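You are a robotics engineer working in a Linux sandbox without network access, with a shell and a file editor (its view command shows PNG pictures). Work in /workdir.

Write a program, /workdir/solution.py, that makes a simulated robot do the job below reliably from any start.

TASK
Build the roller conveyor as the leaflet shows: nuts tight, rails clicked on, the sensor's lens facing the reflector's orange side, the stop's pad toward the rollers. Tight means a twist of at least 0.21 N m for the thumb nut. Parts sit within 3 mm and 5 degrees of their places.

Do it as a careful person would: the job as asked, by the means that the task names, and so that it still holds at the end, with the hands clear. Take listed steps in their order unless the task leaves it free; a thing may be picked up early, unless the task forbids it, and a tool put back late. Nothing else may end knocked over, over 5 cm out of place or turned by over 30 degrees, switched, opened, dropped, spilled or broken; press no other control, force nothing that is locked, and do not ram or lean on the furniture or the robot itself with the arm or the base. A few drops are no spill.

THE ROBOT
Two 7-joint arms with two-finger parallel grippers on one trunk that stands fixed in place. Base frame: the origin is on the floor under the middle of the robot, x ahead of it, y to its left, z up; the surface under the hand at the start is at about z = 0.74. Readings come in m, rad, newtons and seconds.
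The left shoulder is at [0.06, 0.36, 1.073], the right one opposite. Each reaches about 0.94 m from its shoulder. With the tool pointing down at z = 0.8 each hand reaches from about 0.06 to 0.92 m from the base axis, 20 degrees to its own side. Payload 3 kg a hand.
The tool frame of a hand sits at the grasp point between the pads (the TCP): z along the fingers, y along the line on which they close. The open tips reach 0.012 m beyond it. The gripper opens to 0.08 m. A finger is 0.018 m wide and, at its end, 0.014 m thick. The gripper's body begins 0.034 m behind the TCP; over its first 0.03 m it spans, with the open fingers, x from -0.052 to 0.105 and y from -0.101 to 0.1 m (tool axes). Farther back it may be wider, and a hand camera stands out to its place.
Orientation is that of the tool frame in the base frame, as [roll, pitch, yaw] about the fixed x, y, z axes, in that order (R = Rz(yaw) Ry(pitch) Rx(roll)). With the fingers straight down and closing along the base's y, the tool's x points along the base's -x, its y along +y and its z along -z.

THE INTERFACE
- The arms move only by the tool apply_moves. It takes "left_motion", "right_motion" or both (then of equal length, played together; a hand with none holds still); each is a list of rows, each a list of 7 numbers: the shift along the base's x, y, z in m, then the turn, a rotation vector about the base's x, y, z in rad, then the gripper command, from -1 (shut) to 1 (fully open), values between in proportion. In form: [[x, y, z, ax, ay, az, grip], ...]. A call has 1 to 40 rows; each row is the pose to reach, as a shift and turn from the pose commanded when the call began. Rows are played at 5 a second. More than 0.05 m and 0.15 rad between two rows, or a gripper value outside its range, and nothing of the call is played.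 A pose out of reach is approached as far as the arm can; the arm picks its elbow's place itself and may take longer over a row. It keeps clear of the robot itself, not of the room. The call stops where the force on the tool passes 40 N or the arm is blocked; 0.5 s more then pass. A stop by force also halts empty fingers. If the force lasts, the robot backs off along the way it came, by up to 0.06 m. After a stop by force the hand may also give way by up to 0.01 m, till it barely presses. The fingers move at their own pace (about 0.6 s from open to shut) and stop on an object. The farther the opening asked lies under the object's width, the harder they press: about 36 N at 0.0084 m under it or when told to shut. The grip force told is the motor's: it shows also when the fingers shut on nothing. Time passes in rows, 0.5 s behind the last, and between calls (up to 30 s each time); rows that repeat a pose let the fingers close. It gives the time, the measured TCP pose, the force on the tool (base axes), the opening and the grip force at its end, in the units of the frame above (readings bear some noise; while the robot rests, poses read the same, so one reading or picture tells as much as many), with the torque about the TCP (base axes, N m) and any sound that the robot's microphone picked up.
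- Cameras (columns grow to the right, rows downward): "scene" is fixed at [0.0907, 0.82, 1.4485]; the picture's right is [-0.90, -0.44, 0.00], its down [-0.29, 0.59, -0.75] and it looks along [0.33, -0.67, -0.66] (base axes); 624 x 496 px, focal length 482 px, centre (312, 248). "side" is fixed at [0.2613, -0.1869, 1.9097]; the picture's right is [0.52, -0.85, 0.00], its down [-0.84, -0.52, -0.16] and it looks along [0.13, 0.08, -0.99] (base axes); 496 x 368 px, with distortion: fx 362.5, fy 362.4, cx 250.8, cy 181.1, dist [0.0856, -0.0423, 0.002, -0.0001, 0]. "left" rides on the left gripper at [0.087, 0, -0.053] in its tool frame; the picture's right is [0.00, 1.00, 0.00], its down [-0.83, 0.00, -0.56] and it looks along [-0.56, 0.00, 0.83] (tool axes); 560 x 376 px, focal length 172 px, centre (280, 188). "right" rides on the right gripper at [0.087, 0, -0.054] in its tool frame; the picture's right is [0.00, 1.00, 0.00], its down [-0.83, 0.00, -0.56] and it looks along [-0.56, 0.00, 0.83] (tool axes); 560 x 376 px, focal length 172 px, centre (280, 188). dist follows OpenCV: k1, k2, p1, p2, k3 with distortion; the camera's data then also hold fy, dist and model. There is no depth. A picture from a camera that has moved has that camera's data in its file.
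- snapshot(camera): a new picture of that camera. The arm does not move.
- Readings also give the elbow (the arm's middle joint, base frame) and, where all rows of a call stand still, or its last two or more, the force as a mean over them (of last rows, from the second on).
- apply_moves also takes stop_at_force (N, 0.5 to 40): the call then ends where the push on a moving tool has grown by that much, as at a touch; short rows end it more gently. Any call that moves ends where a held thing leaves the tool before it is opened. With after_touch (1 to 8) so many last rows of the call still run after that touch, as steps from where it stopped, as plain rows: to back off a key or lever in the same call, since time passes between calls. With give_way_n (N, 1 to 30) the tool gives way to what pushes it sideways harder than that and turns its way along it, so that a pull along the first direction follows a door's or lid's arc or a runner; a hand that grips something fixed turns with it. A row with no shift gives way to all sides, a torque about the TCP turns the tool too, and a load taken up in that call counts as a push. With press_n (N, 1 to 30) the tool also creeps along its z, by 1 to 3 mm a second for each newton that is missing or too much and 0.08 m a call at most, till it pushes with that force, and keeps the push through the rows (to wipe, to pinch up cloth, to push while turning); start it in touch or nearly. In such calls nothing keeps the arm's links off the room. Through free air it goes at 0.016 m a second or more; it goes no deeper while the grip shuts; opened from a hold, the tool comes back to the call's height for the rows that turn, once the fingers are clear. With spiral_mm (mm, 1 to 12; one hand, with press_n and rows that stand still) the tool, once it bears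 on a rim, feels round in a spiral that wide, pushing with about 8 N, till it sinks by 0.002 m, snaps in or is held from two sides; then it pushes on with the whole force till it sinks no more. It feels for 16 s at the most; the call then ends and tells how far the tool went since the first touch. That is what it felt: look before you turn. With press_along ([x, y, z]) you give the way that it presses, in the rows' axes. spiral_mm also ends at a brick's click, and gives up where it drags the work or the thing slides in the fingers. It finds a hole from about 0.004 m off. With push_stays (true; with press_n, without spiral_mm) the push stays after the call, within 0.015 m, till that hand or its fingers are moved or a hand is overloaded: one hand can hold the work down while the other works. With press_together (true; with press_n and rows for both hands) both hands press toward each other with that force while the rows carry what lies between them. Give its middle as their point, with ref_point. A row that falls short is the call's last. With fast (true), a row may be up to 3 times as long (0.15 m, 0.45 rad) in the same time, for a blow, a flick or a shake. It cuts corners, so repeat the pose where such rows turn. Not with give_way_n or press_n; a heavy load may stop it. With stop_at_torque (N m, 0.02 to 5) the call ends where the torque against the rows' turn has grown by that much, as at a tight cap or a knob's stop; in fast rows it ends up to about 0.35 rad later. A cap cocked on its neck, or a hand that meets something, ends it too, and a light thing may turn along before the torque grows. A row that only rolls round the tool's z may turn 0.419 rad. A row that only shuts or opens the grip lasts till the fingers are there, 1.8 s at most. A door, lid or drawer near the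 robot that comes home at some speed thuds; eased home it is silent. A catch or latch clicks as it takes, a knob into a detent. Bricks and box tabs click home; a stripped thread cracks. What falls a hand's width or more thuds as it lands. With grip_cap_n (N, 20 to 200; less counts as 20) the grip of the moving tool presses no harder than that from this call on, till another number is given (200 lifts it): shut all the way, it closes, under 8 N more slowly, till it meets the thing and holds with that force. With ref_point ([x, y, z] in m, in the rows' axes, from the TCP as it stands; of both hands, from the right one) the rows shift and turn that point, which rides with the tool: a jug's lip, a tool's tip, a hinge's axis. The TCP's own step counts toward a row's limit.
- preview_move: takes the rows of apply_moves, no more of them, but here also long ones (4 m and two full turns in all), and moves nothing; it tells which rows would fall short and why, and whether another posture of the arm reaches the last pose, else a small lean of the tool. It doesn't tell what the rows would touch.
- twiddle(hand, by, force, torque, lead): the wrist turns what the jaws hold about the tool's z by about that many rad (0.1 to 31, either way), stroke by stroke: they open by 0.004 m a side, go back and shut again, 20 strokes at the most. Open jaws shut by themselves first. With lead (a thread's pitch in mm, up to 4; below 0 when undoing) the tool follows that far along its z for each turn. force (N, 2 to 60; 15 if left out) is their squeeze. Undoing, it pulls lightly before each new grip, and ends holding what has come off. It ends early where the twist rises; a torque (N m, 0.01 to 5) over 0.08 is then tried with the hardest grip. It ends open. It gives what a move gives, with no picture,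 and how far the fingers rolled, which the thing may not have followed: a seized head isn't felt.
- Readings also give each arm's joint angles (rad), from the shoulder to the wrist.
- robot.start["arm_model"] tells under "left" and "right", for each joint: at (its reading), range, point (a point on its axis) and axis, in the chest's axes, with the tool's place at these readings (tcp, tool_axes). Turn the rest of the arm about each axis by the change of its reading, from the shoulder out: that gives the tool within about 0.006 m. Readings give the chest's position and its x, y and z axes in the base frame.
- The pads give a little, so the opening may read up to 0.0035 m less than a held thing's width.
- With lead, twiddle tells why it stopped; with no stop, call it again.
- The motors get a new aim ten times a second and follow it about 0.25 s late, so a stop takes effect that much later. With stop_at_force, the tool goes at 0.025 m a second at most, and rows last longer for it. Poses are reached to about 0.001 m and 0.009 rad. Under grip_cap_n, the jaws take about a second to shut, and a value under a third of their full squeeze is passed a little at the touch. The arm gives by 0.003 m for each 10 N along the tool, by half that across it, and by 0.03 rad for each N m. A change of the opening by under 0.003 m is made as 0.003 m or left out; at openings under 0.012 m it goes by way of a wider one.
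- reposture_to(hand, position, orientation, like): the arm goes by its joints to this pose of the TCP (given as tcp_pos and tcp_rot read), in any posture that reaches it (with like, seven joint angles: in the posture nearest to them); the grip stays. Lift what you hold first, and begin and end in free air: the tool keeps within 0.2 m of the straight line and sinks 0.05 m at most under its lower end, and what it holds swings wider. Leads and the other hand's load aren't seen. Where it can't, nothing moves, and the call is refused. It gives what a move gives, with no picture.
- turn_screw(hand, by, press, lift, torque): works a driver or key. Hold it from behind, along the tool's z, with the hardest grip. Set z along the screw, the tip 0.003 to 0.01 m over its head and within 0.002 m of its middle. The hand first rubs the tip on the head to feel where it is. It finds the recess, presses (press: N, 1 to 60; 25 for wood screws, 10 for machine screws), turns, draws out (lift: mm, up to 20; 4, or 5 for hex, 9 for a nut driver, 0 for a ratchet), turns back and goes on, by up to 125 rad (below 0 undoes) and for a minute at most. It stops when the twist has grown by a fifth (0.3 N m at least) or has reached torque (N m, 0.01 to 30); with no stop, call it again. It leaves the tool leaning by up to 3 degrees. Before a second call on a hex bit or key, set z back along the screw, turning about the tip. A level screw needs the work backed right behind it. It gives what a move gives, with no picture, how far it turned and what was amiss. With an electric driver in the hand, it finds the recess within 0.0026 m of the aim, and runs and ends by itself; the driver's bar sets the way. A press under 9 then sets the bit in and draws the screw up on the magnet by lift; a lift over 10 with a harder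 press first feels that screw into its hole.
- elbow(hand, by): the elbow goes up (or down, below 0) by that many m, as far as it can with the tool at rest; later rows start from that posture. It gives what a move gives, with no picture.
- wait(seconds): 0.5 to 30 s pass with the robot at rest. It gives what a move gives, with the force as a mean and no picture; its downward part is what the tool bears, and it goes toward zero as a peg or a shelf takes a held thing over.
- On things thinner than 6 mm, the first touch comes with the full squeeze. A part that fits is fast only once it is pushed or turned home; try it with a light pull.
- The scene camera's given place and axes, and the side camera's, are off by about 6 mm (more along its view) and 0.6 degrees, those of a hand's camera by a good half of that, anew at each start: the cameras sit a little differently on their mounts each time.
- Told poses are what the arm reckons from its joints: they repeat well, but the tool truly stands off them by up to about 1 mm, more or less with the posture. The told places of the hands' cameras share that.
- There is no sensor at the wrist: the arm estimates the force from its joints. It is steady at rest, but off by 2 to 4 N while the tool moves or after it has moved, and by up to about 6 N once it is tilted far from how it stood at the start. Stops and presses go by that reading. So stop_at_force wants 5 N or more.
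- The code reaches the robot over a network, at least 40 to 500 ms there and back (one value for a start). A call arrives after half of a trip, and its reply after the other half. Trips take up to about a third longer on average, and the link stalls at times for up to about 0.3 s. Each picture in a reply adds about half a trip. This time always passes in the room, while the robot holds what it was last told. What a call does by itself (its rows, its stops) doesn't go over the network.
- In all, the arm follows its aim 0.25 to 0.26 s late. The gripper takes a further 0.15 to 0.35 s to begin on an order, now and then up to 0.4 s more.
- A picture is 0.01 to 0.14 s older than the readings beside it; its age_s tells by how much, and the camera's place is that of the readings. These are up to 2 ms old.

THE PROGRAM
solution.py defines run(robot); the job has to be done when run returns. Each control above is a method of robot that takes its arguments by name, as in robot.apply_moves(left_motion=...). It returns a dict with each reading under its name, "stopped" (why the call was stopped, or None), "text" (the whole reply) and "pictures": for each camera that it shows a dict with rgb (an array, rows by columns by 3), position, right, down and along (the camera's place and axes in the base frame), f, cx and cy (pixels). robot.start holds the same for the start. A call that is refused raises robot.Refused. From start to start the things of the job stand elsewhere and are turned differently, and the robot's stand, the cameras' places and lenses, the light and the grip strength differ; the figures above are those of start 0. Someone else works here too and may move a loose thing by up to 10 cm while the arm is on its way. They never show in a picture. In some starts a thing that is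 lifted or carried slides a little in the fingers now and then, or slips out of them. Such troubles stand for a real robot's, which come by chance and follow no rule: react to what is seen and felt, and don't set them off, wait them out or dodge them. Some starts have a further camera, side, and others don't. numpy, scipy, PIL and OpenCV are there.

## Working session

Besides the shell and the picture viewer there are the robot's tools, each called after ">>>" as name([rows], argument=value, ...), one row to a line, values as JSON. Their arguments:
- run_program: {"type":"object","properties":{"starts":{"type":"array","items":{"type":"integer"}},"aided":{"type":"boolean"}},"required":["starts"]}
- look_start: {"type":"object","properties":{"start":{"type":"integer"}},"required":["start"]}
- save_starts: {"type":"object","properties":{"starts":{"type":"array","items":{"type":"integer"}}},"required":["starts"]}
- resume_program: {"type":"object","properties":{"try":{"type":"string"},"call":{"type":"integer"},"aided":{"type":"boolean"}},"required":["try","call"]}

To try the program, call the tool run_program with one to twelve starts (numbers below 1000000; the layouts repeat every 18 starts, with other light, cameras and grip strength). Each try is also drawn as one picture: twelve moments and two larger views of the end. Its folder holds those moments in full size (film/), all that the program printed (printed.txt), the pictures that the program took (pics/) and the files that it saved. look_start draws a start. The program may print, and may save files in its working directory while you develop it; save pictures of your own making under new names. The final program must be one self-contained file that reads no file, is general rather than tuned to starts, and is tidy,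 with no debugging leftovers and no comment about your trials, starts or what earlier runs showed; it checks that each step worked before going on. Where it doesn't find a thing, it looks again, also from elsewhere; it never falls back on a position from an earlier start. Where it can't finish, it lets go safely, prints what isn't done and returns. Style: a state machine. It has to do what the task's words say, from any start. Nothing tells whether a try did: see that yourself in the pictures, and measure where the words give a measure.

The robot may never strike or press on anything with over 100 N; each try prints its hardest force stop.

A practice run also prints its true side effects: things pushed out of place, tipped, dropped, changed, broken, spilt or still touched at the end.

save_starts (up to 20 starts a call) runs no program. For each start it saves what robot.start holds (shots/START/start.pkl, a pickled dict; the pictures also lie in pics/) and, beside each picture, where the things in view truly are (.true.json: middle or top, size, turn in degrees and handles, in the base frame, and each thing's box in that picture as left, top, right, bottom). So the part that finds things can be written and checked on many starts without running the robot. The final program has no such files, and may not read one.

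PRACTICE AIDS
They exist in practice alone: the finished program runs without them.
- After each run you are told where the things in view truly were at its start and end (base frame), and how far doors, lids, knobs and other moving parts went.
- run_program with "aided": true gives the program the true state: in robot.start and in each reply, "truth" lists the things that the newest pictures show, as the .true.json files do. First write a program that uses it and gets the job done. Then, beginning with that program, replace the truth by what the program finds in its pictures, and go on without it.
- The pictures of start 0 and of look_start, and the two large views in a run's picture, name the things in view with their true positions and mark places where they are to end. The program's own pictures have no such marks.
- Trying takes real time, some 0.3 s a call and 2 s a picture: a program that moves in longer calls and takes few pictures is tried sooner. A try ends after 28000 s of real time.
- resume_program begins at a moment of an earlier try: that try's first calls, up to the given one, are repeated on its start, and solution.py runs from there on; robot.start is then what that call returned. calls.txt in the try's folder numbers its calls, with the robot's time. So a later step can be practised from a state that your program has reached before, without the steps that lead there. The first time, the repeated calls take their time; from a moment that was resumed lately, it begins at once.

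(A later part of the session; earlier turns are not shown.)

```bash
cd /workdir && cat src/70_arm.py src/80_plan.py
```

```text
# ---------------------------------------------------------------- the arms

WRIST_BACK, WRIST_ASIDE = 207.0, 88.0
SPAN_LIMITS, SPAN_EASY = (220.0, 713.0), (250.0, 690.0)
TWIST_LIMIT, TWIST_EASY = 2.7, 2.3
TRAVEL_GAP = 15.0
WRIST = Block(58, 58, 58).boxes
HEADROOM = Block(*zip(*TABLE_TOP), (0, 74)).boxes
COLUMN = Block(85, 95, (-340, 80)).boxes


class Arm:
    """One arm with its hand and camera. All poses are those of the tool, in the bench frame."""

    def __init__(self, robot, readings, sounds, hand):
        self.robot, self.readings, self.sounds, self.hand = robot, readings, sounds, hand
        self.side = 1 if hand == "left" else -1
        self.bench, self.mount = shift(z=SURFACE - TABLE), np.eye(4)
        self.told_shoulder = 1000 * np.add(readings["chest position"], readings["arm_model"][hand]["point"][0])
        self.told_aim, self.opening = self.told_pose, FULL_OPENING

    @property
    def told_pose(self):
        pose = shift(*np.multiply(self.readings[self.hand + "_tcp_pos"], 1000))
        pose[:3, :3] = Rotation.from_euler("xyz", self.readings[self.hand + "_tcp_rot"]).as_matrix()
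        return pose

    @property
    def pose(self):
        return inv(self.bench) @ self.told_pose

    @property
    def aim(self):
        return inv(self.bench) @ self.told_aim

    @property
    def shoulder(self):
        return (self.told_shoulder - self.bench[:3, 3]) @ self.bench[:3, :3]

    @property
    def width(self):
        return 1000 * self.readings[self.hand + "_grip_width"]

    @property
    def resting_pose(self):
        return tool_pose(self.shoulder + (290, 140 * self.side, -25))

    def wrist(self, pose):
        behind = pose[:3, 3] - WRIST_BACK * pose[:3, 2]
        inward = self.shoulder - behind
        return behind + WRIST_ASIDE * unit(inward - inward @ pose[:3, 2] * pose[:3, 2])

    def span(self, pose):
        return norm(self.wrist(pose) - self.shoulder)

    def middle_yaw(self, pose):
        """The yaw at which the last joint would stand in the middle of its range."""
        out = pose[:3, 3] - WRIST_BACK * pose[:3, 2] - self.shoulder
        return np.arctan2(out[1], out[0]) - self.side * np.pi / 4

    def twist(self, pose):
        return wrap(yaw_of(pose @ DOWN) - self.middle_yaw(pose))

    def strain(self, pose):
        """0 for a pose that the arm takes with ease, more near its limits, infinite beyond them."""
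        span, twist = self.span(pose), abs(self.twist(pose))
        across = (self.shoulder[1] - pose[1, 3]) * self.side - 0.5 * (pose[0, 3] - self.shoulder[0])
        if not SPAN_LIMITS[0] < span < SPAN_LIMITS[1] or twist > TWIST_LIMIT or across > 400:
            return np.inf
        return (max(0, SPAN_EASY[0] - span, span - SPAN_EASY[1]) / 20 + max(0, twist - TWIST_EASY) * 2
                + max(0, across - 250) / 150)

    def boxes(self, pose):
        return Boxes.join([HAND.moved(pose), WRIST.moved(shift(*self.wrist(pose)))])

    def within_reach(self, pose):
        for _ in range(40):
            span = self.span(pose)
            excess = span - np.clip(span, SPAN_LIMITS[0] + 5, SPAN_LIMITS[1])
            if abs(excess) < 0.5:
                break
            pose = shift(*-excess * unit((self.wrist(pose) - self.shoulder) * (1, 1, 0))) @ pose
        return pose

    def line(self, start, goal, step=44.0, swing=0.125):
        """Poses on the straight way to the goal; the hand turns the way round that its last joint allows."""
        def coordinates(pose):
            yaw = self.middle_yaw(pose) + self.twist(pose)
            return np.r_[pose[:3, 3], turn_of(pose @ DOWN @ turn(-yaw * EZ))[:2], yaw]
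        first, last = coordinates(start), coordinates(goal)
        count = int(np.ceil(max(1, norm((last - first)[:3]) / step, norm((last - first)[3:]) / swing)))
        return [shift(*at[:3]) @ turn((at[3], at[4], 0)) @ turn(at[5] * EZ) @ DOWN
                for at in np.linspace(first, last, count + 1)[1:]]

    def row(self, pose, opening):
        gap = gap_between(self.told_aim, self.bench @ pose)
        return [float(value) for value in (*gap[:3] / 1000, *gap[3:], 2 * opening / FULL_OPENING - 1)]

    def call(self, control, **arguments):
        try:
            reply = getattr(self.robot, control)(**arguments)
        except self.robot.Refused as refusal:
            raise StepFailed(f"{control} was refused: {refusal}") from refusal
        self.readings.update(reply)
        self.sounds.add(str(reply.get("heard")))
        return reply

    def reaches(self, poses):
        """Whether the robot says that the arm can go through these poses in turn."""
        way = [pose for start, goal in zip([self.aim] + poses, poses) for pose in self.line(start, goal, 250, 1.0)]
        rows = np.array([self.row(self.within_reach(pose), self.opening) for pose in way[:40]])
        for before, after in zip(rows[:, 3:6], rows[1:, 3:6]):
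            after -= 2 * np.pi * unit(after) * (norm(after - before) > np.pi)
        return "fall short" not in self.call("preview_move", **{self.hand + "_motion": rows.tolist()})["text"]

    def play(self, poses, openings=None, **options):
        """Goes through the poses; returns why the robot stopped short, or None."""
        steps = list(zip(poses, openings or itertools.repeat(self.opening)))
        while steps:
            rows = list(itertools.takewhile(lambda row: norm(row[3:6]) < 2.9, itertools.starmap(self.row, steps[:40])))
            stopped = self.call("apply_moves", **{self.hand + "_motion": rows}, **options)["stopped"]
            (pose, self.opening), steps = steps[len(rows) - 1], steps[len(rows):]
            self.told_aim = self.told_pose if stopped else self.bench @ pose
            if stopped:
                return stopped
        return None

    def follow(self, poses):
        """Goes through poses in free air and makes sure that the tool arrives."""
        for _ in range(3):
            if stopped := self.play(poses + poses[-1:]):
                raise StepFailed(f"the {self.hand} arm was stopped: {stopped}")
            miss = gap_between(self.told_aim, self.told_pose)
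            arrived = norm(miss[:3]) < 2 and norm(miss[3:]) < 0.02
            self.told_aim = nudged(self.told_aim, miss * (0.3 if arrived else 1))
            if arrived:
                return
            poses = self.line(self.aim, poses[-1], 20)
        raise StepFailed(f"the {self.hand} arm falls short")

    def go(self, goal, step=30.0):
        self.follow(self.line(self.aim, goal, step))

    def feel(self, goal, force, step=4.0):
        """Goes slowly toward the goal until something resists; returns how much of the way is left."""
        way = unit(place_of(goal) - place_of(self.aim))
        stopped = self.play(self.line(self.aim, goal, step), stop_at_force=force)
        left = (place_of(goal) - place_of(self.pose)) @ way
        if stopped:
            self.told_aim = self.bench @ shift(*-left * way) @ goal
        return left

    def feel_round(self):
        """Presses down lightly in a spiral until the held thing sinks in."""
        self.play([self.aim] * 3, press_n=10, press_along=[0, 0, -1], spiral_mm=4)
        self.told_aim = shift(*place_of(self.told_pose) - place_of(self.told_aim)) @ self.told_aim

    def at_height(self, pose, height):
        return self.within_reach(raised(pose, height - pose[2, 3]))

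    def lift_needed(self, pose, tips, obstacles):
        """How far above this pose the hand keeps clear of the obstacles."""
        lift = 0.0
        while pose[2, 3] + lift < 420:
            over = self.at_height(pose, pose[2, 3] + lift)
            lack = TRAVEL_GAP - Boxes.join([self.boxes(over), tips.moved(over)]).clearance(obstacles, TRAVEL_GAP)
            if lack <= 0:
                return lift
            lift += max(lack, 5)
        raise StepFailed("there is no free way")

    def travel(self, goal, obstacles, load=()):
        """Goes up, across and down to the goal; with a load (boxes) gently, and no higher than need be."""
        far = not load and norm((place_of(goal) - place_of(self.aim))[:2]) > 120
        obstacles = Boxes.join([obstacles, COLUMN.moved(shift(*self.shoulder))] + [HEADROOM] * bool(far))
        tips = Boxes.join([fingers(round(max(self.opening, self.width))), *load])
        step = 24.0 if load else 44.0
        way = [self.aim] + self.line(self.aim, goal, step)
        lifts = ndimage.maximum_filter1d([self.lift_needed(pose, tips, obstacles) for pose in way], 3)
        heights = lifts + [pose[2, 3] for pose in way]
        heights = np.minimum(np.maximum.accumulate(heights), np.maximum.accumulate(heights[::-1])[::-1])
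        way = list(map(self.at_height, way, heights))
        across = [pose for ends in zip(way, way[1:]) for pose in self.line(*ends, step + 2, 0.135)]
        rise = self.line(self.aim, way[0], step / 2) + way[:1] if lifts[0] else []
        fall = way[-1:] + self.line(way[-1], goal, step / 1.5) if lifts[-1] else []
        self.follow(rise + across + fall)

    def grip(self, opening):
        self.play([self.aim], [opening])

    def view_of(self, picture):
        return View(picture, self.told_pose, self.width, self.bench, self.mount)

    def look(self):
        return self.view_of(self.call("snapshot", camera=self.hand)["pictures"][self.hand])

    def look_from(self, eye, yaw, pitch, obstacles):
        """Takes a picture from as near this place of the camera as reach and obstacles allow."""
        avoided = Boxes.join([obstacles, HEADROOM])
        for _ in range(30):
            pose = tool_pose(eye, yaw * DEG, pitch * DEG) @ shift(*-CAMERA_PLACE)
            excess = np.sign(self.span(pose) - np.clip(self.span(pose), *SPAN_EASY))
            hindered = Boxes.join([self.boxes(pose), fingers(FULL_OPENING).moved(pose)]).clearance(avoided, 30) < 22
            overwound = np.sign(self.twist(pose)) * (abs(self.twist(pose)) > TWIST_EASY)
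            if not (excess or hindered or overwound):
                break
            eye = eye - 8 * excess * unit((eye - self.shoulder) * (1, 1, 0)) + hindered * np.array([-10, 0, 10])
            yaw, pitch = yaw - 10 * overwound, pitch - 4 * excess * np.cos(yaw * DEG)
        self.opening = FULL_OPENING
        self.travel(pose, obstacles)
        return self.look()


# ---------------------------------------------------------------- choosing how to take a part and where to put it

HOVER = 40.0
STROKE, STROKE_OPENING = 47 * DEG, 35
DETOUR = 3.5
ALOFT = 140.0

Fastening = collections.namedtuple("Fastening", "cost arm tool job")


class Grasp(collections.namedtuple("Grasp", "tool width cost rough", defaults=[False])):
    """The tool's pose on a part. A rough grasp holds it in no exact pose, just to get it out of a tight spot."""

    def fills(self, width):
        """Whether fingers that have closed to this width hold the part."""
        return (8 if self.rough else self.width - 3.5) < width < self.width + 2.5


class Move(collections.namedtuple("Move", "cost arm part grasp spin opening goal release job")):
    """One arm takes a part, turned by spin, with the grasp of that number to a goal; job is None for a move aside."""

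    @property
    def hold(self):
        return grasps_of(self.part.kind)[self.grasp]

    @property
    def pick(self):
        return self.part.pose @ self.spin @ self.hold.tool

    @property
    def snug(self):
        """Whether the part has to go into or onto something that fits it closely."""
        return self.job is not None or in_holder(self.goal)

    @property
    def aloft(self):
        """Whether the part is held out for the other hand."""
        return self.goal[2, 3] == ALOFT


def in_holder(pose):
    return (*pose[:2, 3],) in HOLDER_SOCKETS


def grasps_at(anchor, yaw, width, pitches, stand_offs, cost=0.0):
    """Grasps from above that close across the anchor; stand_offs: the cost of each distance of the TCP from it."""
    return [Grasp(tool_pose(anchor, yaw + flip, pitch * DEG) @ shift(z=-stand_off), width, cost + extra)
            for flip in (0, np.pi) for pitch in {*pitches, *np.negative(pitches)}
            for stand_off, extra in stand_offs.items()]


@functools.cache
def grasps_of(kind):
    if kind == "frame":
        sets = [grasps_at((x, 0, 44), 0, 4, (0, 10, 20), {-12: 0, -2: 0.4, 7: 1.4}, abs(x) / 25)
                for x in (-35, 0, 35)]
    elif kind == "rail":
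        sets = [[grasp._replace(tool=tumble @ grasp.tool) for grasp in
                 grasps_at((x, 0, 0), 0, width, (0, 10, 20), {5.5: 0, 8: 0.5, 12: 1.2, 16: 2.5}, abs(x) / 35)]
                for tumble, width in zip(TUMBLES[kind], (12, 19, 12, 19)) for x in range(-90, 91, 30)]
    elif kind == "nut":
        sets = [grasps_at((0, 0, 3), 0, 27, (0, 8, 16, 26), {5: 0, 9: 0.6, 12.5: 2}),
                grasps_at((0, 0, 3), 0, 27, range(36, 121, 12), {4: 0, 8: 0.6}),
                grasps_at((0, 0, -2), 0, 27, (128, 134, 140, 152, 166, 180), {4: 0, 8.5: 0.6})]
    elif kind in ROLLERS:
        sets = [grasps_at((x, 0, 0), 0, 20, (0, 14, 28, 40), {5: 0, 7: 0.4, 10: 1.1, 12.5: 2.5}, abs(x) / 25)
                for x in (-27, -14, 0, 14, 27)]
        sets.append(grasps_at((0, 0, 0), np.pi / 2, 76, (0,), {17.6: 2.5}))
    else:
        head = boxes_of(SOLIDS[kind][:1] + SOLIDS[kind][2:]).corners().reshape(-1, 3)
        middle, size = (head.min(0) + head.max(0)) / 2, np.ptp(head, axis=0)
        pitches = range(0, 151, 15)
        sets = [grasps_at(middle * (0, 1, 1), 0, size[1], pitches, {2: 0, 9: 0.3, 13: 0.8, 19: 2}),
                grasps_at(middle * (0, 1, 1) + 8 * EZ, 0, size[1], (45, 60, 75, 90), {2: 0.5, 7: 0.8}),
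                grasps_at(middle, np.pi / 2, size[0], pitches, {2: 0, 9: 0.3, 17: 1, 23: 2}, 0.7)]
    pad, handle = Block(2, 2, (0, 7 if kind in POSTS else 9.5)).boxes, HULLS[kind][:1 if kind in POSTS else None]
    grasps = [grasp for grasp in sum(sets, []) if handle.clearance(pad.moved(grasp.tool)) < 0]
    widest = 2 * norm(SOLIDS[kind][0].boxes.spans.max(0))
    for skew in np.radians({"frame": (), "rail": (), "nut": (-60, -30, 30, 60, 90)}.get(kind, (-45, -23, 23, 45))):
        grasps += [Grasp(tool @ turn(skew * EZ), min(widest, (width + 18 * abs(np.sin(skew))) / np.cos(skew)),
                         cost + 2 + abs(skew), True) for tool, width, cost, rough in grasps if width < 60 and not rough]
    return [grasp for grasp in grasps if HAND.moved(grasp.tool).clearance(HULLS[kind]) > 4]


@functools.cache
def spins_of(kind):
    """Turns that leave a part looking the same."""
    if kind in ROLLERS:
        return [turn(angle * DEG * EX) for angle in (0, -10, 10, -20, 20, -30, 30, -42, 42)]
    return [turn(angle * DEG * EZ) for angle in range(0, 180, 15)] if kind == "nut" else [np.eye(4)]


def resting_attitudes(part):
    """The ways in which a part may be put on the table; a post that has fallen is not stood on its stem again."""
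    if part.tumbled and part.kind == "nut":
        tilt = tilt_of(part.pose) / DEG
        return [turn(angle * DEG * EY) for angle in (0, 18, 53, 90, 106, 180) if tilt - 80 < angle < 1.45 * tilt]
< truncated lines 313-342 >
...each).all(1)]


def lifts_freely(part, obstacles):
    """Whether the part can rise without taking anything along; it may slide up a wall, but not up a post."""
    tops = obstacles.middles[:, 2] + obstacles.spans[:, 2]
    beside, tall = obstacles[tops > part.body.lowest()], obstacles[tops > WALL_HEIGHT + 2]
    least = min(0, part.boxes.clearance(beside)) - 0.7
    rising = [part.boxes.moved(shift(z=z)) for z in range(8, 90, 10)]
    return Boxes.join(rising).clearance(beside, 3) > least and Boxes.join(rising[2:]).clearance(tall, 3) > 1.5


def suits_hand_over(move, giver):
    """At a hand-over each hand comes from its own side, and they stand back to back, the cameras out of the way."""
    if giver is None:
        tool = move.hold.tool
        return not move.aloft or (move.goal @ tool)[1, 2] * move.arm.side < -0.7 and inv(tool)[0, 3] < -25
    beside = inv(giver.pose) @ move.pick
    return move.arm is not giver and move.pick[1, 2] * move.arm.side < 0 and beside[0, 0] < -0.99 and beside[0, 3] < -70


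class Planner:
    def __init__(self, world, arms):
        self.world, self.arms = world, arms
        self.busy = None
        self.mishaps, self.vacated = collections.Counter(), collections.defaultdict(list)

    def effort(self, arm, tool):
        """A small cost for the time that it takes to get there."""
        return 0.5 * (arm is not self.busy) + 0.05 * abs(arm.twist(tool) - arm.twist(arm.aim))

    @functools.lru_cache(maxsize=4)
    def picks(self, part, obstacles, rough):
        """The ways to take the part, easiest first: (cost, arm, grasp, spin, a function that tells the room for it)."""
        def room(arm, tool, width):
            return functools.cache(lambda: room_for(arm, tool, width, here, {14: 0, 9: 0.4, 5: 1.3}))

        here, picks = near(obstacles, part.middle), []
        arms = [arm for arm in self.arms if norm((arm.shoulder - part.middle)[:2]) < 930 and lifts_freely(part, here)]
        for arm, (number, grasp) in itertools.product(arms, enumerate(grasps_of(part.kind))):
            cost = grasp.cost + self.mishaps[part.kind, number] + self.mishaps[part, arm, number]
            for spin in spins_of(part.kind)[::3 if grasp.rough else 1] if rough or not grasp.rough else ():
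                tool = part.pose @ spin @ grasp.tool
                picks.append((cost + leaning(tool), arm, number, spin, room(arm, tool, grasp.width)))
        return sorted(picks, key=lambda pick: pick[0])

    def moves(self, part, goal, obstacles, job=None, slack=0.0, rough=False):
        """The best ways to take the part to the goal in one go, cheapest first."""
        there, grasps = near(obstacles, place_of(goal)), grasps_of(part.kind)
        flips = (0, np.pi) if part.kind in LYING else (0,)
        goals = [goal @ turn(flip * EZ) @ spin for flip in flips for spin in spins_of(part.kind)]

        @functools.cache
        def placings(arm, number):
            found = []
            for cost, k in sorted((leaning(pose @ grasps[number].tool), k) for k, pose in enumerate(goals)):
                if cost < min([total + 0.2 for total, _, _ in found], default=np.inf):
                    tight, release = room_for(arm, goals[k] @ grasps[number].tool, grasps[number].width, there,
                                              {12: 0, 8: 0.05, 4: 0.1})
                    found += [(cost + tight, goals[k], release)] * bool(release)
            if not found:
                hopeless.add((arm, number))
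            return found

        moves, hopeless, bound = [], set(), 20.0
        for cost, arm, number, spin, room in self.picks(part, obstacles, rough):
            if cost > bound:
                break
            tight, opening = (np.inf, None) if (arm, number) in hopeless else room()
            for more, pose, release in placings(arm, number) if cost + tight < bound else ():
                pick, put = part.pose @ spin @ grasps[number].tool, pose @ grasps[number].tool
                more += tight + self.effort(arm, pick) + 0.05 * abs(arm.twist(pick) - arm.twist(put))
                moves.append(Move(cost + more, arm, part, number, spin, opening, pose, release, job))
                bound = min(bound, cost + more + slack)
        return sorted(moves, key=lambda move: move.cost)

    def first_in_reach(self, moves):
        for move in moves[:4] + moves[4::max(1, len(moves) // 12)]:
            poses = [backed_off(tool, by) for tool in (move.pick, move.goal @ move.hold.tool) for by in (80, 0, 80)]
            if move.arm is not self.busy or move.arm.reaches(poses):
                return move
            for number, grasp in enumerate(grasps_of(move.part.kind)):
                self.mishaps[move.part, move.arm, number] += 2 * np.allclose(grasp.tool[:, :3], move.hold.tool[:, :3])
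        return None

    def obstacles_at(self, job):
        """What will stand on the bench when the job's turn comes, loose parts left aside."""
        earlier = self.world.jobs[:self.world.jobs.index(job)]
        return Boxes.join([self.world.obstacles(*self.world.loose)]
                          + [Part(other.kind, other.seat).boxes for other in earlier if other.part is None])

    def later_cost(self, part):
        """What it will cost to fit the part from where it lies, once its turn has come."""
        job = next((job for job in self.world.jobs if job.kind == part.kind and job.part is None), None)
        if job is None:
            return 0.0
        obstacles = self.obstacles_at(job)
        if moves := self.moves(part, raised(job.seat, job.drop), obstacles):
            return moves[0].cost
        if not part.tumbled:
            return 20.0
        tilt = tilt_of(part.pose)
        righted = nudged(part.pose, np.r_[0, 0, 0, min(tilt, 72 * DEG) * unit(np.cross(part.pose[:3, 2], EZ))])
        righted = raised(righted, TABLE - Part(part.kind, righted).boxes.lowest())
        goals = self.holder_poses(part) if part.kind in POSTS else [righted] * (part.kind == "nut")
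        return 12 * tilt + min([16] + [move.cost for goal in goals for move in self.moves(part, goal, obstacles)])

    def holder_poses(self, post):
        """Poses for the post in the holder's first free socket."""
        others = Boxes.join(part.boxes for part in self.world.parts if part.kind != post.kind)
        free = (place for place in HOLDER_SOCKETS if Block(30, 30, (0, 90)).boxes.moved(shift(*place)).clearance(others) > 0)
        return [flat(*place, SHELF, k * np.pi / 2) for place in itertools.islice(free, 1) for k in range(4)]

    def table_poses(self, part):
        """Poses for the part on free places of the table, the handiest first."""
        table = Overhead([], TABLE_TOP, TABLE, 5.0)
        things = Boxes.join([self.world.known(part), self.world.clutter, CONVEYOR.grown(25)])
        room = 5 * ndimage.distance_transform_edt(np.pad(table.outside(things, 300), 1))[1:-1, 1:-1]
        spots = table.grid[::3, ::3].reshape(-1, 3) * (1, 1, 0)
        costs = norm(spots - part.middle) + norm(spots) + 4 * abs(spots[:, 0] - np.clip(spots[:, 0], -140, 120))
        reach = np.min([norm((spots - arm.shoulder)[:, :2]) for arm in self.arms], 0)
        costs += 6 * abs(reach - np.clip(reach, 380, 560 if part.tumbled else 700))
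        tall = part.kind not in LYING
        shunned = self.vacated[part.kind] + [place_of(job.seat) for job in self.world.jobs if tall]
        shunned += [other.middle for other in self.world.loose if other is not part and (tall or other.kind not in LYING)]
        costs += 10 * sum(np.maximum(150 - norm((spots - place)[:, :2]), 0) for place in shunned)
        found = []
        for attitude, yaw in itertools.product(resting_attitudes(part), range(4 if tall or part.tumbled else 2)):
            attitude = turn(yaw * np.pi / 2 * EZ) @ attitude
            corners = HULLS[part.kind].moved(attitude).corners().reshape(-1, 3)
            middle = np.r_[(corners.min(0) + corners.max(0))[:2] / 2, corners[:, 2].min() - TABLE]
            least = ndimage.minimum_filter(room, np.int32(np.ptp(corners[:, :2], axis=0) / 5) + 1)[::3, ::3].ravel()
            totals = np.where(least > 24, costs + 8 * np.maximum((90 if part.tumbled else 45) - least, 0), np.inf)
            for _ in range(2 if part.tumbled else 3):
                best = totals.argmin()
                if np.isfinite(totals[best]):
                    found.append((-totals[best], shift(*spots[best] - middle) @ attitude))
                totals[norm(spots - spots[best]) < 120] = np.inf
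        return strongest(found, 32)

    def offering_poses(self, rail):
        """Poses in the air between the arms, in which one hand holds a rail and the other can take it crosswise."""
        x, y, _ = np.mean([arm.shoulder for arm in self.arms], 0)
        return [shift(x + 410, y, ALOFT) @ turn(np.pi / 4 * EX) @ tumble for tumble in TUMBLES[rail.kind]]

    def aside(self, part, obstacles, giver=None):
        """The move to a free place from where the part can be fitted later, or None; giver: an arm that holds it."""
        options, poses = [], self.table_poses(part)
        if part.tumbled and part.kind in POSTS:
            poses = self.holder_poses(part) + poses
        elif part.tumbled and part.kind == "rail" and not giver:
            poses = self.offering_poses(part) + poses
        for rank, pose in enumerate(poses):
            moves = self.moves(part, pose, obstacles, slack=6 if giver or pose[2, 3] == ALOFT else 0.5,
                               rough=self.world.daring > 0 and not in_holder(pose))
            if moves := [move for move in moves if suits_hand_over(move, giver)]:
                later = self.later_cost(Part(part.kind, pose)) + 0.1 * rank
                options += [(-move.cost - later, move) for move in moves[:3]]
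            if any(rank + 4 + 2 * worth >= 0 for worth, _ in options):
                break
        return self.first_in_reach(strongest(options, len(options)))

    def fitting(self, job, parts, obstacles_for):
        """The move that fits the handiest of the parts; or None."""
        goal = raised(job.seat, job.drop)
        moves = [move for part in parts for move in self.moves(part, goal, obstacles_for(part), job, slack=1.0)]
        return self.first_in_reach(sorted(moves, key=lambda move: move.cost))

    def fastening(self, job, obstacles):
        """The handiest pose of a hand in the middle of its strokes on a nut, or with its tips on a rail; or None."""
        if job.kind == "nut":
            height, yaws, sweep = 13.5, (0, 180), np.linspace(-STROKE, STROKE, 9)
        else:
            height, yaws, sweep = HULLS["rail"].highest() + TIP, (0, 90, 180, 270), (0,)
        options = []
        for arm, yaw, pitch in itertools.product(self.arms, yaws, (0, -4, 4, -8, 8)):
            tool = tool_pose(place_of(job.seat) + height * EZ, yaw * DEG, pitch * DEG)
            poses = [swivelled(tool, angle) for angle in sweep]
            if Boxes.join(map(arm.boxes, poses)).clearance(obstacles) > 4:
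                cost = max(map(arm.strain, poses)) + abs(pitch) / 3 + self.effort(arm, tool)
                options += [Fastening(cost + self.mishaps[job, arm], arm, tool, job)] * bool(np.isfinite(cost))
        return min(options, key=lambda option: option.cost, default=None)

    def unblocked(self, plan, places, spared=(), fitted=()):
        """What plan(ignored parts) gives, unless loose or these fitted parts hinder: then the move of one of them."""
        best = plan(())
        if best and best.cost < DETOUR or len(spared) > 3:
            return best
        distances = {part: min(norm((part.boxes.middles - place)[:, :2]).min() for place in places)
                     for part in [*self.world.loose, *fitted] if part not in spared}
        neighbours = sorted((part for part in distances if distances[part] < 170),
                            key=lambda part: (part.kind not in POSTS, distances[part]))
        groups = [[part] for part in neighbours] + [neighbours[:count + 1] for count in range(1, len(neighbours))]
        if not neighbours or not (free := plan(neighbours)) or best and free.cost + DETOUR > best.cost:
            return best
        for group in groups:
            free = plan(group)
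            if free and (not best or free.cost + DETOUR * len(group) < best.cost):
                if (move := self.cleared(group[-1], spared)) or len(group) > 1:
                    return move or best
        return best

    def cleared(self, part, spared=()):
        """The move that sets the part aside, or first one that is in its way; or None."""
        fitted = [job.part for job in self.world.jobs if job.part and job.kind in (*ROLLERS, "rail")]
        buried = part.middle[2] < 30 and part.boxes.clearance(CHANNEL) < 0 and all(it.kind != "rail" for it in fitted)
        return self.unblocked(lambda ignored: self.aside(part, self.world.obstacles(part, *ignored)),
                              [part.middle], (*spared, part), fitted if buried else ())

    def in_the_way(self, job):
        """The loose parts that lie where the job's part goes, or that it would shut in."""
        space = CONVEYOR if job.kind == "frame" else Boxes.join([CHANNEL, Part(job.kind, job.seat).boxes])
        for part in self.world.loose:
            gap = part.boxes.clearance(space, 120)
            if gap < 4 or job.kind == "frame" and gap < 120 and not part.tumbled and self.later_cost(part) > 9:
                yield part

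    def steps_with(self, job, parts):
        """Steps that fit one of the parts, an easy one first; then those that set one aside. Some may be None."""
        suited = [part for part in parts if part.kind == job.kind]
        best = self.fitting(job, suited, self.world.obstacles)
        yield best if best and best.cost < DETOUR + 1 else None
        for part in [best.part] if best else suited:
            yield self.unblocked(
                lambda ignored: self.fitting(job, [part], lambda own: self.world.obstacles(own, *ignored)),
                [part.middle, place_of(job.seat)], (part,))
        yield from map(self.cleared, parts)

    def next_step(self, job):
        """The move or the fastening that brings the job forward."""
        world = self.world
        parts = sorted((part for part in world.loose if part.kind == job.kind), key=lambda part: norm(part.middle))
        if job.part:
            step = self.unblocked(lambda ignored: self.fastening(job, world.obstacles(*ignored)), [place_of(job.seat)])
        else:
            choices = itertools.chain(([part] for part in self.in_the_way(job)), [parts])
            step = next((step for choice in choices for step in self.steps_with(job, choice) if step), None)
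        if step is None:
            world.doubts += parts * (0 < world.daring < 3)
            world.daring = min(2 * world.daring + 0.4, 3)
            raise StepFailed(f"no way found for the {job.name}")
        return step
```

```bash
cd /workdir && cat src/90_machine.py
```

```text
# ---------------------------------------------------------------- the state machine

# Where the left hand's camera looks from (place, yaw, pitch); the right one's are mirrored.
PLATE_LOOKS = (((-20, 30, 227), 0, 20), ((-20, 80, 177), -90, 0), ((30, 40, 177), -160, 0), ((-80, -30, 172), 45, 0),
               ((-50, 110, 197), 0, -15), ((-60, 120, 160), -45, 10), ((-70, -60, 200), 20, 0))
TABLE_LOOKS = tuple(((x, y, 237), 0, pitch) for x, pitch, ys in ((50, 20, (120, 295, 470)), (-160, 30, (470, 295, 120)))
                    for y in ys)
CLOSE_LOOKS = ((-50, -75, 175), (-115, 0, 175), (-50, 75, 175))
DRIFT_LEEWAY = (0.7, 0.7, 0.5, 0.1, 0.1, 0.15)
TOUCH, RAIL_PUSH, NUT_TWIST = 11, 32, 0.32
NUT_STROKES, NUT_PINCH = 24, 22.5
MOST_FAILURES = 9


class Builder:
    """Each state is a method that does one step, checks it and returns the next state."""

    def __init__(self, robot):
        readings, self.sounds = dict(robot.start), set()
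        self.arms = [Arm(robot, readings, self.sounds, hand) for hand in HANDS]
        self.world = World()
        self.planner = Planner(self.world, self.arms)
        self.ready, self.false_starts, self.inspections = False, 0, 0
        self.views = []
        self.job = self.step = self.held = self.target = self.sought = None

    def run(self):
        state = self.find_plate
        while state:
            try:
                state = state()
            except StepFailed as failure:
                print(f"{state.__name__}: {failure}")
                state = self.recover if state != self.retire else None
        undone = [job.name for job in self.world.jobs if not job.done]
        print("Not done: " + ", ".join(undone) if undone else "The conveyor is built.")

    # ------------------------------------------------------------ helpers

    def use(self, arm):
        """Gives the bench to this arm; the other one goes to its rest."""
        for other in self.arms:
            if other is not arm and norm(gap_between(other.aim, other.resting_pose)) > 30:
                other.travel(other.resting_pose, self.world.obstacles())
        self.planner.busy = arm
        return arm

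    def tour(self, arm, looks):
        for eye, yaw, pitch in looks:
            yield self.use(arm).look_from(np.multiply(eye, (1, arm.side, 1)), yaw * arm.side, pitch,
                                          self.world.obstacles())

    def look_around(self, place):
        """Close views of a place on the bench, by the arm that gets there more easily."""
        place = place * (1, 1, 0)
        arm = self.use(min(self.arms, key=lambda arm: abs(norm((arm.shoulder - place) * (1, 1.5, 0)) - 400)
                           - 150 * (arm is self.planner.busy)))
        return [arm.look_from(place + offset, 0, 5, self.world.obstacles()) for offset in CLOSE_LOOKS]

    def resolve_doubts(self):
        """Looks for each part that is in doubt where it should be, and round about."""
        world, reviewed = self.world, []
        while world.doubts and len(reviewed) < 12:
            part = world.doubts.pop(0)
            if not any(old.kind == part.kind and norm(old.middle - part.middle) < 15 for old in reviewed):
                reviewed.append(part)
                world.review(part, self.look_around(part.middle))
        world.doubts = []

    def may_go_on(self):
        return all(job.failures < MOST_FAILURES for job in self.world.jobs)

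    def load(self):
        return [HULLS[self.step.part.kind].moved(self.held)]

    def holds_part(self):
        return self.step.hold.fills(self.step.arm.width)

    def withdraw(self, arm):
        arm.follow(arm.line(arm.aim, backed_off(arm.aim, HOVER), 14))

    # ------------------------------------------------------------ getting to know the bench

    def find_plate(self):
        bench = locate_plate([arm.look() for arm in self.arms])
        if bench is None:
            for arm in self.arms:
                arm.go(tool_pose(arm.shoulder + (420 + 40 * self.false_starts, -190 * arm.side, -60)))
            raise StepFailed("the plate is not in view")
        for arm in self.arms:
            arm.bench = arm.bench @ bench
        return self.calibrate

    def calibrate(self):
        """Each arm measures the plate's hole grid in its own reckoning, then looks over its half of the table."""
        self.views = []
        for arm in self.arms:
            views = []
            for view in self.tour(arm, PLATE_LOOKS):
                views.append(view)
                if len(views) > 3 and (found := calibrate(views, arm.bench)):
                    break
            else:
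                raise StepFailed(f"the {arm.hand} camera does not make out the plate's holes")
            arm.bench, arm.mount = found
            for view in views:
                view.place(*found)
            self.views += views + list(self.tour(arm, TABLE_LOOKS))
        return self.take_stock

    def take_stock(self):
        world = self.world
        world.leaflet = find_leaflet(self.views) or world.leaflet
        world.find_missing(self.views, TABLE_TOP, LOW_HEIGHTS)
        world.clutter = find_clutter(self.views, world.known().grown(12))
        self.ready = True
        world.doubts.sort(key=lambda part: part.middle[1])
        self.resolve_doubts()
        if any(map(world.missing, STOCK)):
            self.search_table()
        world.clutter = find_clutter(self.views, world.known().grown(12))
        return self.choose

    def search(self):
        self.resolve_doubts()
        return self.search_table if any(map(self.world.missing, STOCK)) else self.choose

    def search_table(self):
        """Goes over the table again, lower and from other places, until nothing is missing."""
        views, chance = [], np.random.default_rng(round(self.arms[0].readings["clock"]))
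        for arm in sorted(self.arms, key=lambda arm: arm is not self.planner.busy):
            looks = [(np.add(eye, (*chance.uniform(-40, 40, 2), -40)), yaw, pitch)
                     for eye, yaw, pitch in PLATE_LOOKS[:1] + TABLE_LOOKS]
            views += self.tour(arm, looks)
            self.world.find_missing(views, TABLE_TOP, ALL_HEIGHTS)
            self.resolve_doubts()
            if not any(map(self.world.missing, STOCK)):
                break
        else:
            self.world.mirages = []
        return self.choose

    def choose(self):
        self.job = next((job for job in self.world.jobs if not job.done), None)
        if not self.may_go_on():
            return self.retire
        if self.world.doubts:
            return self.search
        if self.job is None:
            return self.inspect
        if not self.job.part and all(part.kind != self.job.kind for part in self.world.loose):
            self.job.failures += 2
            return self.search_table
        self.step = self.planner.next_step(self.job)
        self.job.failures += 0.2
        if self.step.arm is not self.planner.busy:
            self.use(self.step.arm)
            if isinstance(self.step, Move) and not self.planner.first_in_reach([self.step]):
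                return self.choose
        if isinstance(self.step, Move):
            return self.approach
        return self.screw if self.job.kind == "nut" else self.press

    # ------------------------------------------------------------ moving one part

    def approach(self):
        """Looks at the part from aside and from just above the grasp."""
        arm, part, obstacles = self.step.arm, self.step.part, self.world.obstacles()
        hover = backed_off(self.step.pick, HOVER)
        yaw = yaw_of(hover @ DOWN)
        eyes = apply(flat(*part.middle[:2], part.boxes.highest(), yaw), [(-110, -50, 125), (-110, 50, 125)])
        views = [arm.look_from(min(eyes, key=lambda eye: abs(norm(eye - arm.shoulder) - 500)), yaw / DEG, 5, obstacles)]
        arm.opening = self.step.opening
        arm.travel(hover, obstacles)
        seen = self.world.sighting(part, views + [arm.look()], 0.5)
        faint = 0.85 * PLAUSIBLE if part.kind == "steel roller" else max(PLAUSIBLE, 0.8 * part.merit)
        if not seen.convincing and seen.merit < faint:
            self.sought = part
            self.world.mirages.append(part)
            raise StepFailed(f"the {part.kind} is not where it was")
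        moved = norm(seen.boxes.corners() - part.boxes.corners()).max()
        part.pose, part.merit = seen.pose, seen.merit
        return self.grasp if moved < 7 else self.choose

    def grasp(self):
        move, tool = self.step, self.step.pick
        arm, part = move.arm, move.part
        self.sought = part
        self.planner.mishaps[part.kind, move.grasp] += 1
        arm.go(backed_off(tool, 24))
        if arm.feel(tool, TOUCH) > 2.5:
            raise StepFailed(f"the fingers met something at the {part.kind}")
        arm.grip(0)
        if not self.holds_part():
            arm.grip(move.opening)
            self.world.mirages.append(part)
            raise StepFailed(f"the fingers did not close on the {part.kind}")
        self.planner.mishaps[part.kind, move.grasp] -= 1
        self.planner.vacated[part.kind] += [part.middle] * (move.job is None)
        self.world.forget(part)
        # The jaws square the part up between them; along the pads it stays where it was.
        slide = place_of(inv(arm.pose) @ tool) * (1, 0, 1)
        self.held = shift(*slide) @ inv(move.hold.tool)
        return self.carry

    def carry(self):
        arm = self.use(self.step.arm)
        arm.travel(raised(self.step.goal @ inv(self.held), 30), self.world.obstacles(), self.load())
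        return self.align

    def align(self):
        """Sees how the part sits in the fingers and how the hand stands to the plate."""
        arm, kind = self.step.arm, self.step.part.kind
        view = arm.look()
        if not self.holds_part():
            raise StepFailed(f"the {kind} has slipped")
        before = self.load()[0].corners()
        if not self.step.hold.rough:
            self.held = examine_held(kind, self.held, view)
        slid = norm(self.load()[0].corners() - before).max()
        hiding = Boxes.join([self.world.known()[1:], self.load()[0].moved(view.tool)])
        plate = fit([PLATE], np.eye(4), [view], hiding, DRIFT_LEEWAY, (1.5, 1)) if self.step.snug else np.eye(4)
        self.target = plate @ self.step.goal @ inv(self.held)
        return self.carry if slid > 8 else self.hand_over if self.step.aloft else self.set_down

    def hand_over(self):
        """The other hand takes the part crosswise, and so turns it by a quarter."""
        giver, obstacles = self.step.arm, self.world.obstacles()
        part = Part(self.step.part.kind, giver.pose @ self.held)
        move = self.planner.aside(part, obstacles, giver)
        if move is None:
            raise StepFailed(f"no way found to take over the {part.kind}")
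        taker = move.arm
        taker.opening = move.opening + 10
        taker.travel(backed_off(move.pick, 150), obstacles)
        taker.go(backed_off(move.pick, 30))
        if taker.feel(move.pick, TOUCH) < 4:
            taker.grip(0)
        if not move.hold.fills(taker.width):
            taker.grip(move.opening + 10)
            taker.go(backed_off(move.pick, 150))
            raise StepFailed(f"the other hand did not get the {part.kind}")
        self.step, self.held = move, inv(move.hold.tool)
        giver.grip(giver.width + 24)
        giver.go(backed_off(giver.aim, 150))
        return self.carry

    def set_down(self):
        """Lowers the part until it rests; if it is held up on a rim, feels round for the way in."""
        arm, kind, snug = self.step.arm, self.step.part.kind, self.step.snug
        hanging = snug and kind in ROLLERS
        slack = 2.5 if hanging else 3.7
        arm.go(raised(self.target, 20))
        for beyond in (0,) if hanging else (4, 8, 12):
            short = arm.feel(raised(self.target, -beyond), TOUCH, 3) - beyond
            if short + beyond > 1.2:
                break
        if snug and slack < short < 19 and self.holds_part():
            arm.feel_round()
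        if not self.holds_part():
            raise StepFailed(f"the {kind} has slipped")
        miss = place_of(arm.pose) - place_of(self.target)
        if snug and (miss[2] > slack or norm(miss[:2]) > 6):
            raise StepFailed(f"the {kind} does not go into its place")
        if hanging and miss[2] < -2:
            arm.go(raised(arm.aim, -miss[2]))
        return self.release

    def release(self):
        move = self.step
        move.arm.grip(move.release)
        self.held, self.sought = None, Part(move.part.kind, move.goal)
        if move.job:
            move.job.fast = False
            self.sought.pose = raised(move.job.seat, move.job.drop * (move.job.kind == "nut"))
        self.withdraw(move.arm)
        return self.check

    def check(self):
        move = self.step
        seen = self.world.sighting(self.sought, [move.arm.look()], 0.4)
        if seen.convincing and (move.job is None or move.job.takes(seen)):
            self.world.add(seen)
        else:
            self.world.doubts.append(self.sought)
        self.sought, self.world.daring = None, 0
        return self.choose

    # ------------------------------------------------------------ making parts fast

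    def stroke(self, count):
        """Turns the nut on with light pinches that slip once it is down."""
        arm, tool = self.step.arm, self.step.tool
        sweep = [swivelled(tool, angle) for angle in np.linspace(STROKE, -STROKE, 5)]
        poses = sweep + sweep[-1:] + sweep[::-1] + sweep[:1]
        openings = [NUT_PINCH] * 6 + [STROKE_OPENING] * 6
        for _ in range(0, count, 3):
            if arm.play(poses * 3, openings * 3, fast=True):
                arm.grip(STROKE_OPENING)
                break

    def screw(self):
        arm, tool, job = self.step.arm, self.step.tool, self.step.job
        arm.opening = STROKE_OPENING
        arm.travel(raised(swivelled(tool, STROKE), HOVER), self.world.obstacles())
        self.sought = job.part
        if arm.feel(swivelled(tool, STROKE), TOUCH) > 2.5:
            raise StepFailed("the fingers met something at the nut")
        self.stroke(round(NUT_STROKES * np.clip((job.part.pose[2, 3] - NUT_TIGHT + 1) / job.drop, 0, 1)))
        tight = 0
        for _ in range(10):
            arm.go(swivelled(tool, 20 * DEG))
            reply = arm.call("twiddle", hand=arm.hand, by=0.7, lead=1, force=60, torque=NUT_TWIST)
            arm.told_aim = arm.told_pose
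            tight = tight + 1 if "torque asked" in str(reply["stopped"]) else 0
            if tight == 2:
                job.fast, job.part.pose, self.sought = True, job.seat, None
                self.withdraw(arm)
                return self.choose
            if not tight:
                arm.go(swivelled(tool, STROKE))
                self.stroke(3)
        raise StepFailed(f"the {job.name} does not come tight")

    def press(self):
        arm, tool, job = self.step.arm, self.step.tool, self.step.job
        arm.opening = 0
        arm.travel(raised(tool, 25), self.world.obstacles())
        arm.go(raised(tool, 4))
        arm.feel(raised(tool, -18), RAIL_PUSH, 1.2)
        self.withdraw(arm)
        job.fast = any("snap" in sound or "click" in sound for sound in self.sounds)
        self.sounds.clear()
        if not job.fast:
            self.sought = job.part
            raise StepFailed(f"the {job.name} did not click")
        return self.choose

    # ------------------------------------------------------------ the end, and mishaps

    def inspect(self):
        """Looks the conveyor over; a part that is not seen in its place is sought and fitted again."""
        self.inspections += 1
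        views = [view for y in (-110, 110) for view in self.look_around(np.array([0, y, 0]))]
        for job in self.world.jobs:
            if job.part and self.inspections < 3:
                seen = self.world.sighting(job.part, views, 0.4)
                if seen.merit < PLAUSIBLE or not job.takes(seen):
                    self.world.doubts.append(job.part)
        self.resolve_doubts()
        return self.retire if all(job.done for job in self.world.jobs) else self.choose

    def recover(self):
        if not self.ready:
            self.false_starts += 1
            for arm in self.arms:
                arm.bench = shift(z=SURFACE - TABLE)
            return self.find_plate if self.false_starts < 4 else None
        (self.job or self.world.jobs[-1]).failures += 1
        if self.held is not None and self.holds_part():
            return self.put_back if self.step.job or self.step.aloft else self.put_down
        if self.held is not None:
            self.sought, self.held = Part(self.step.part.kind, self.step.arm.pose @ self.held), None
        return self.back_away if self.sought and self.may_go_on() else self.choose

    def put_back(self):
        """Takes a part that cannot be fitted back to where it lay."""
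        move = self.step
        self.planner.mishaps[move.part.kind, move.grasp] += 1
        self.step = move._replace(goal=move.part.pose @ move.spin, release=move.opening, job=None)
        self.world.doubts += [Part(move.job.kind, move.job.seat)] if move.job else []
        return self.carry

    def put_down(self):
        """Lowers the held part onto whatever is under it."""
        arm, held, self.held = self.step.arm, self.held, None
        self.sought = Part(self.step.part.kind, arm.aim @ held)
        arm.feel(raised(arm.aim, TABLE - self.sought.boxes.lowest()), TOUCH)
        self.sought.pose = arm.pose @ held
        return self.back_away

    def back_away(self):
        arm = self.planner.busy
        if arm.opening < arm.width - 1:
            arm.grip(min(arm.width + 8, FULL_OPENING))
        arm.feel(backed_off(arm.aim, 25), 2 * TOUCH)
        self.world.doubts.append(self.sought)
        self.sought = None
        return self.search

    def retire(self):
        self.use(None)


def run(robot):
    Builder(robot).run()
```

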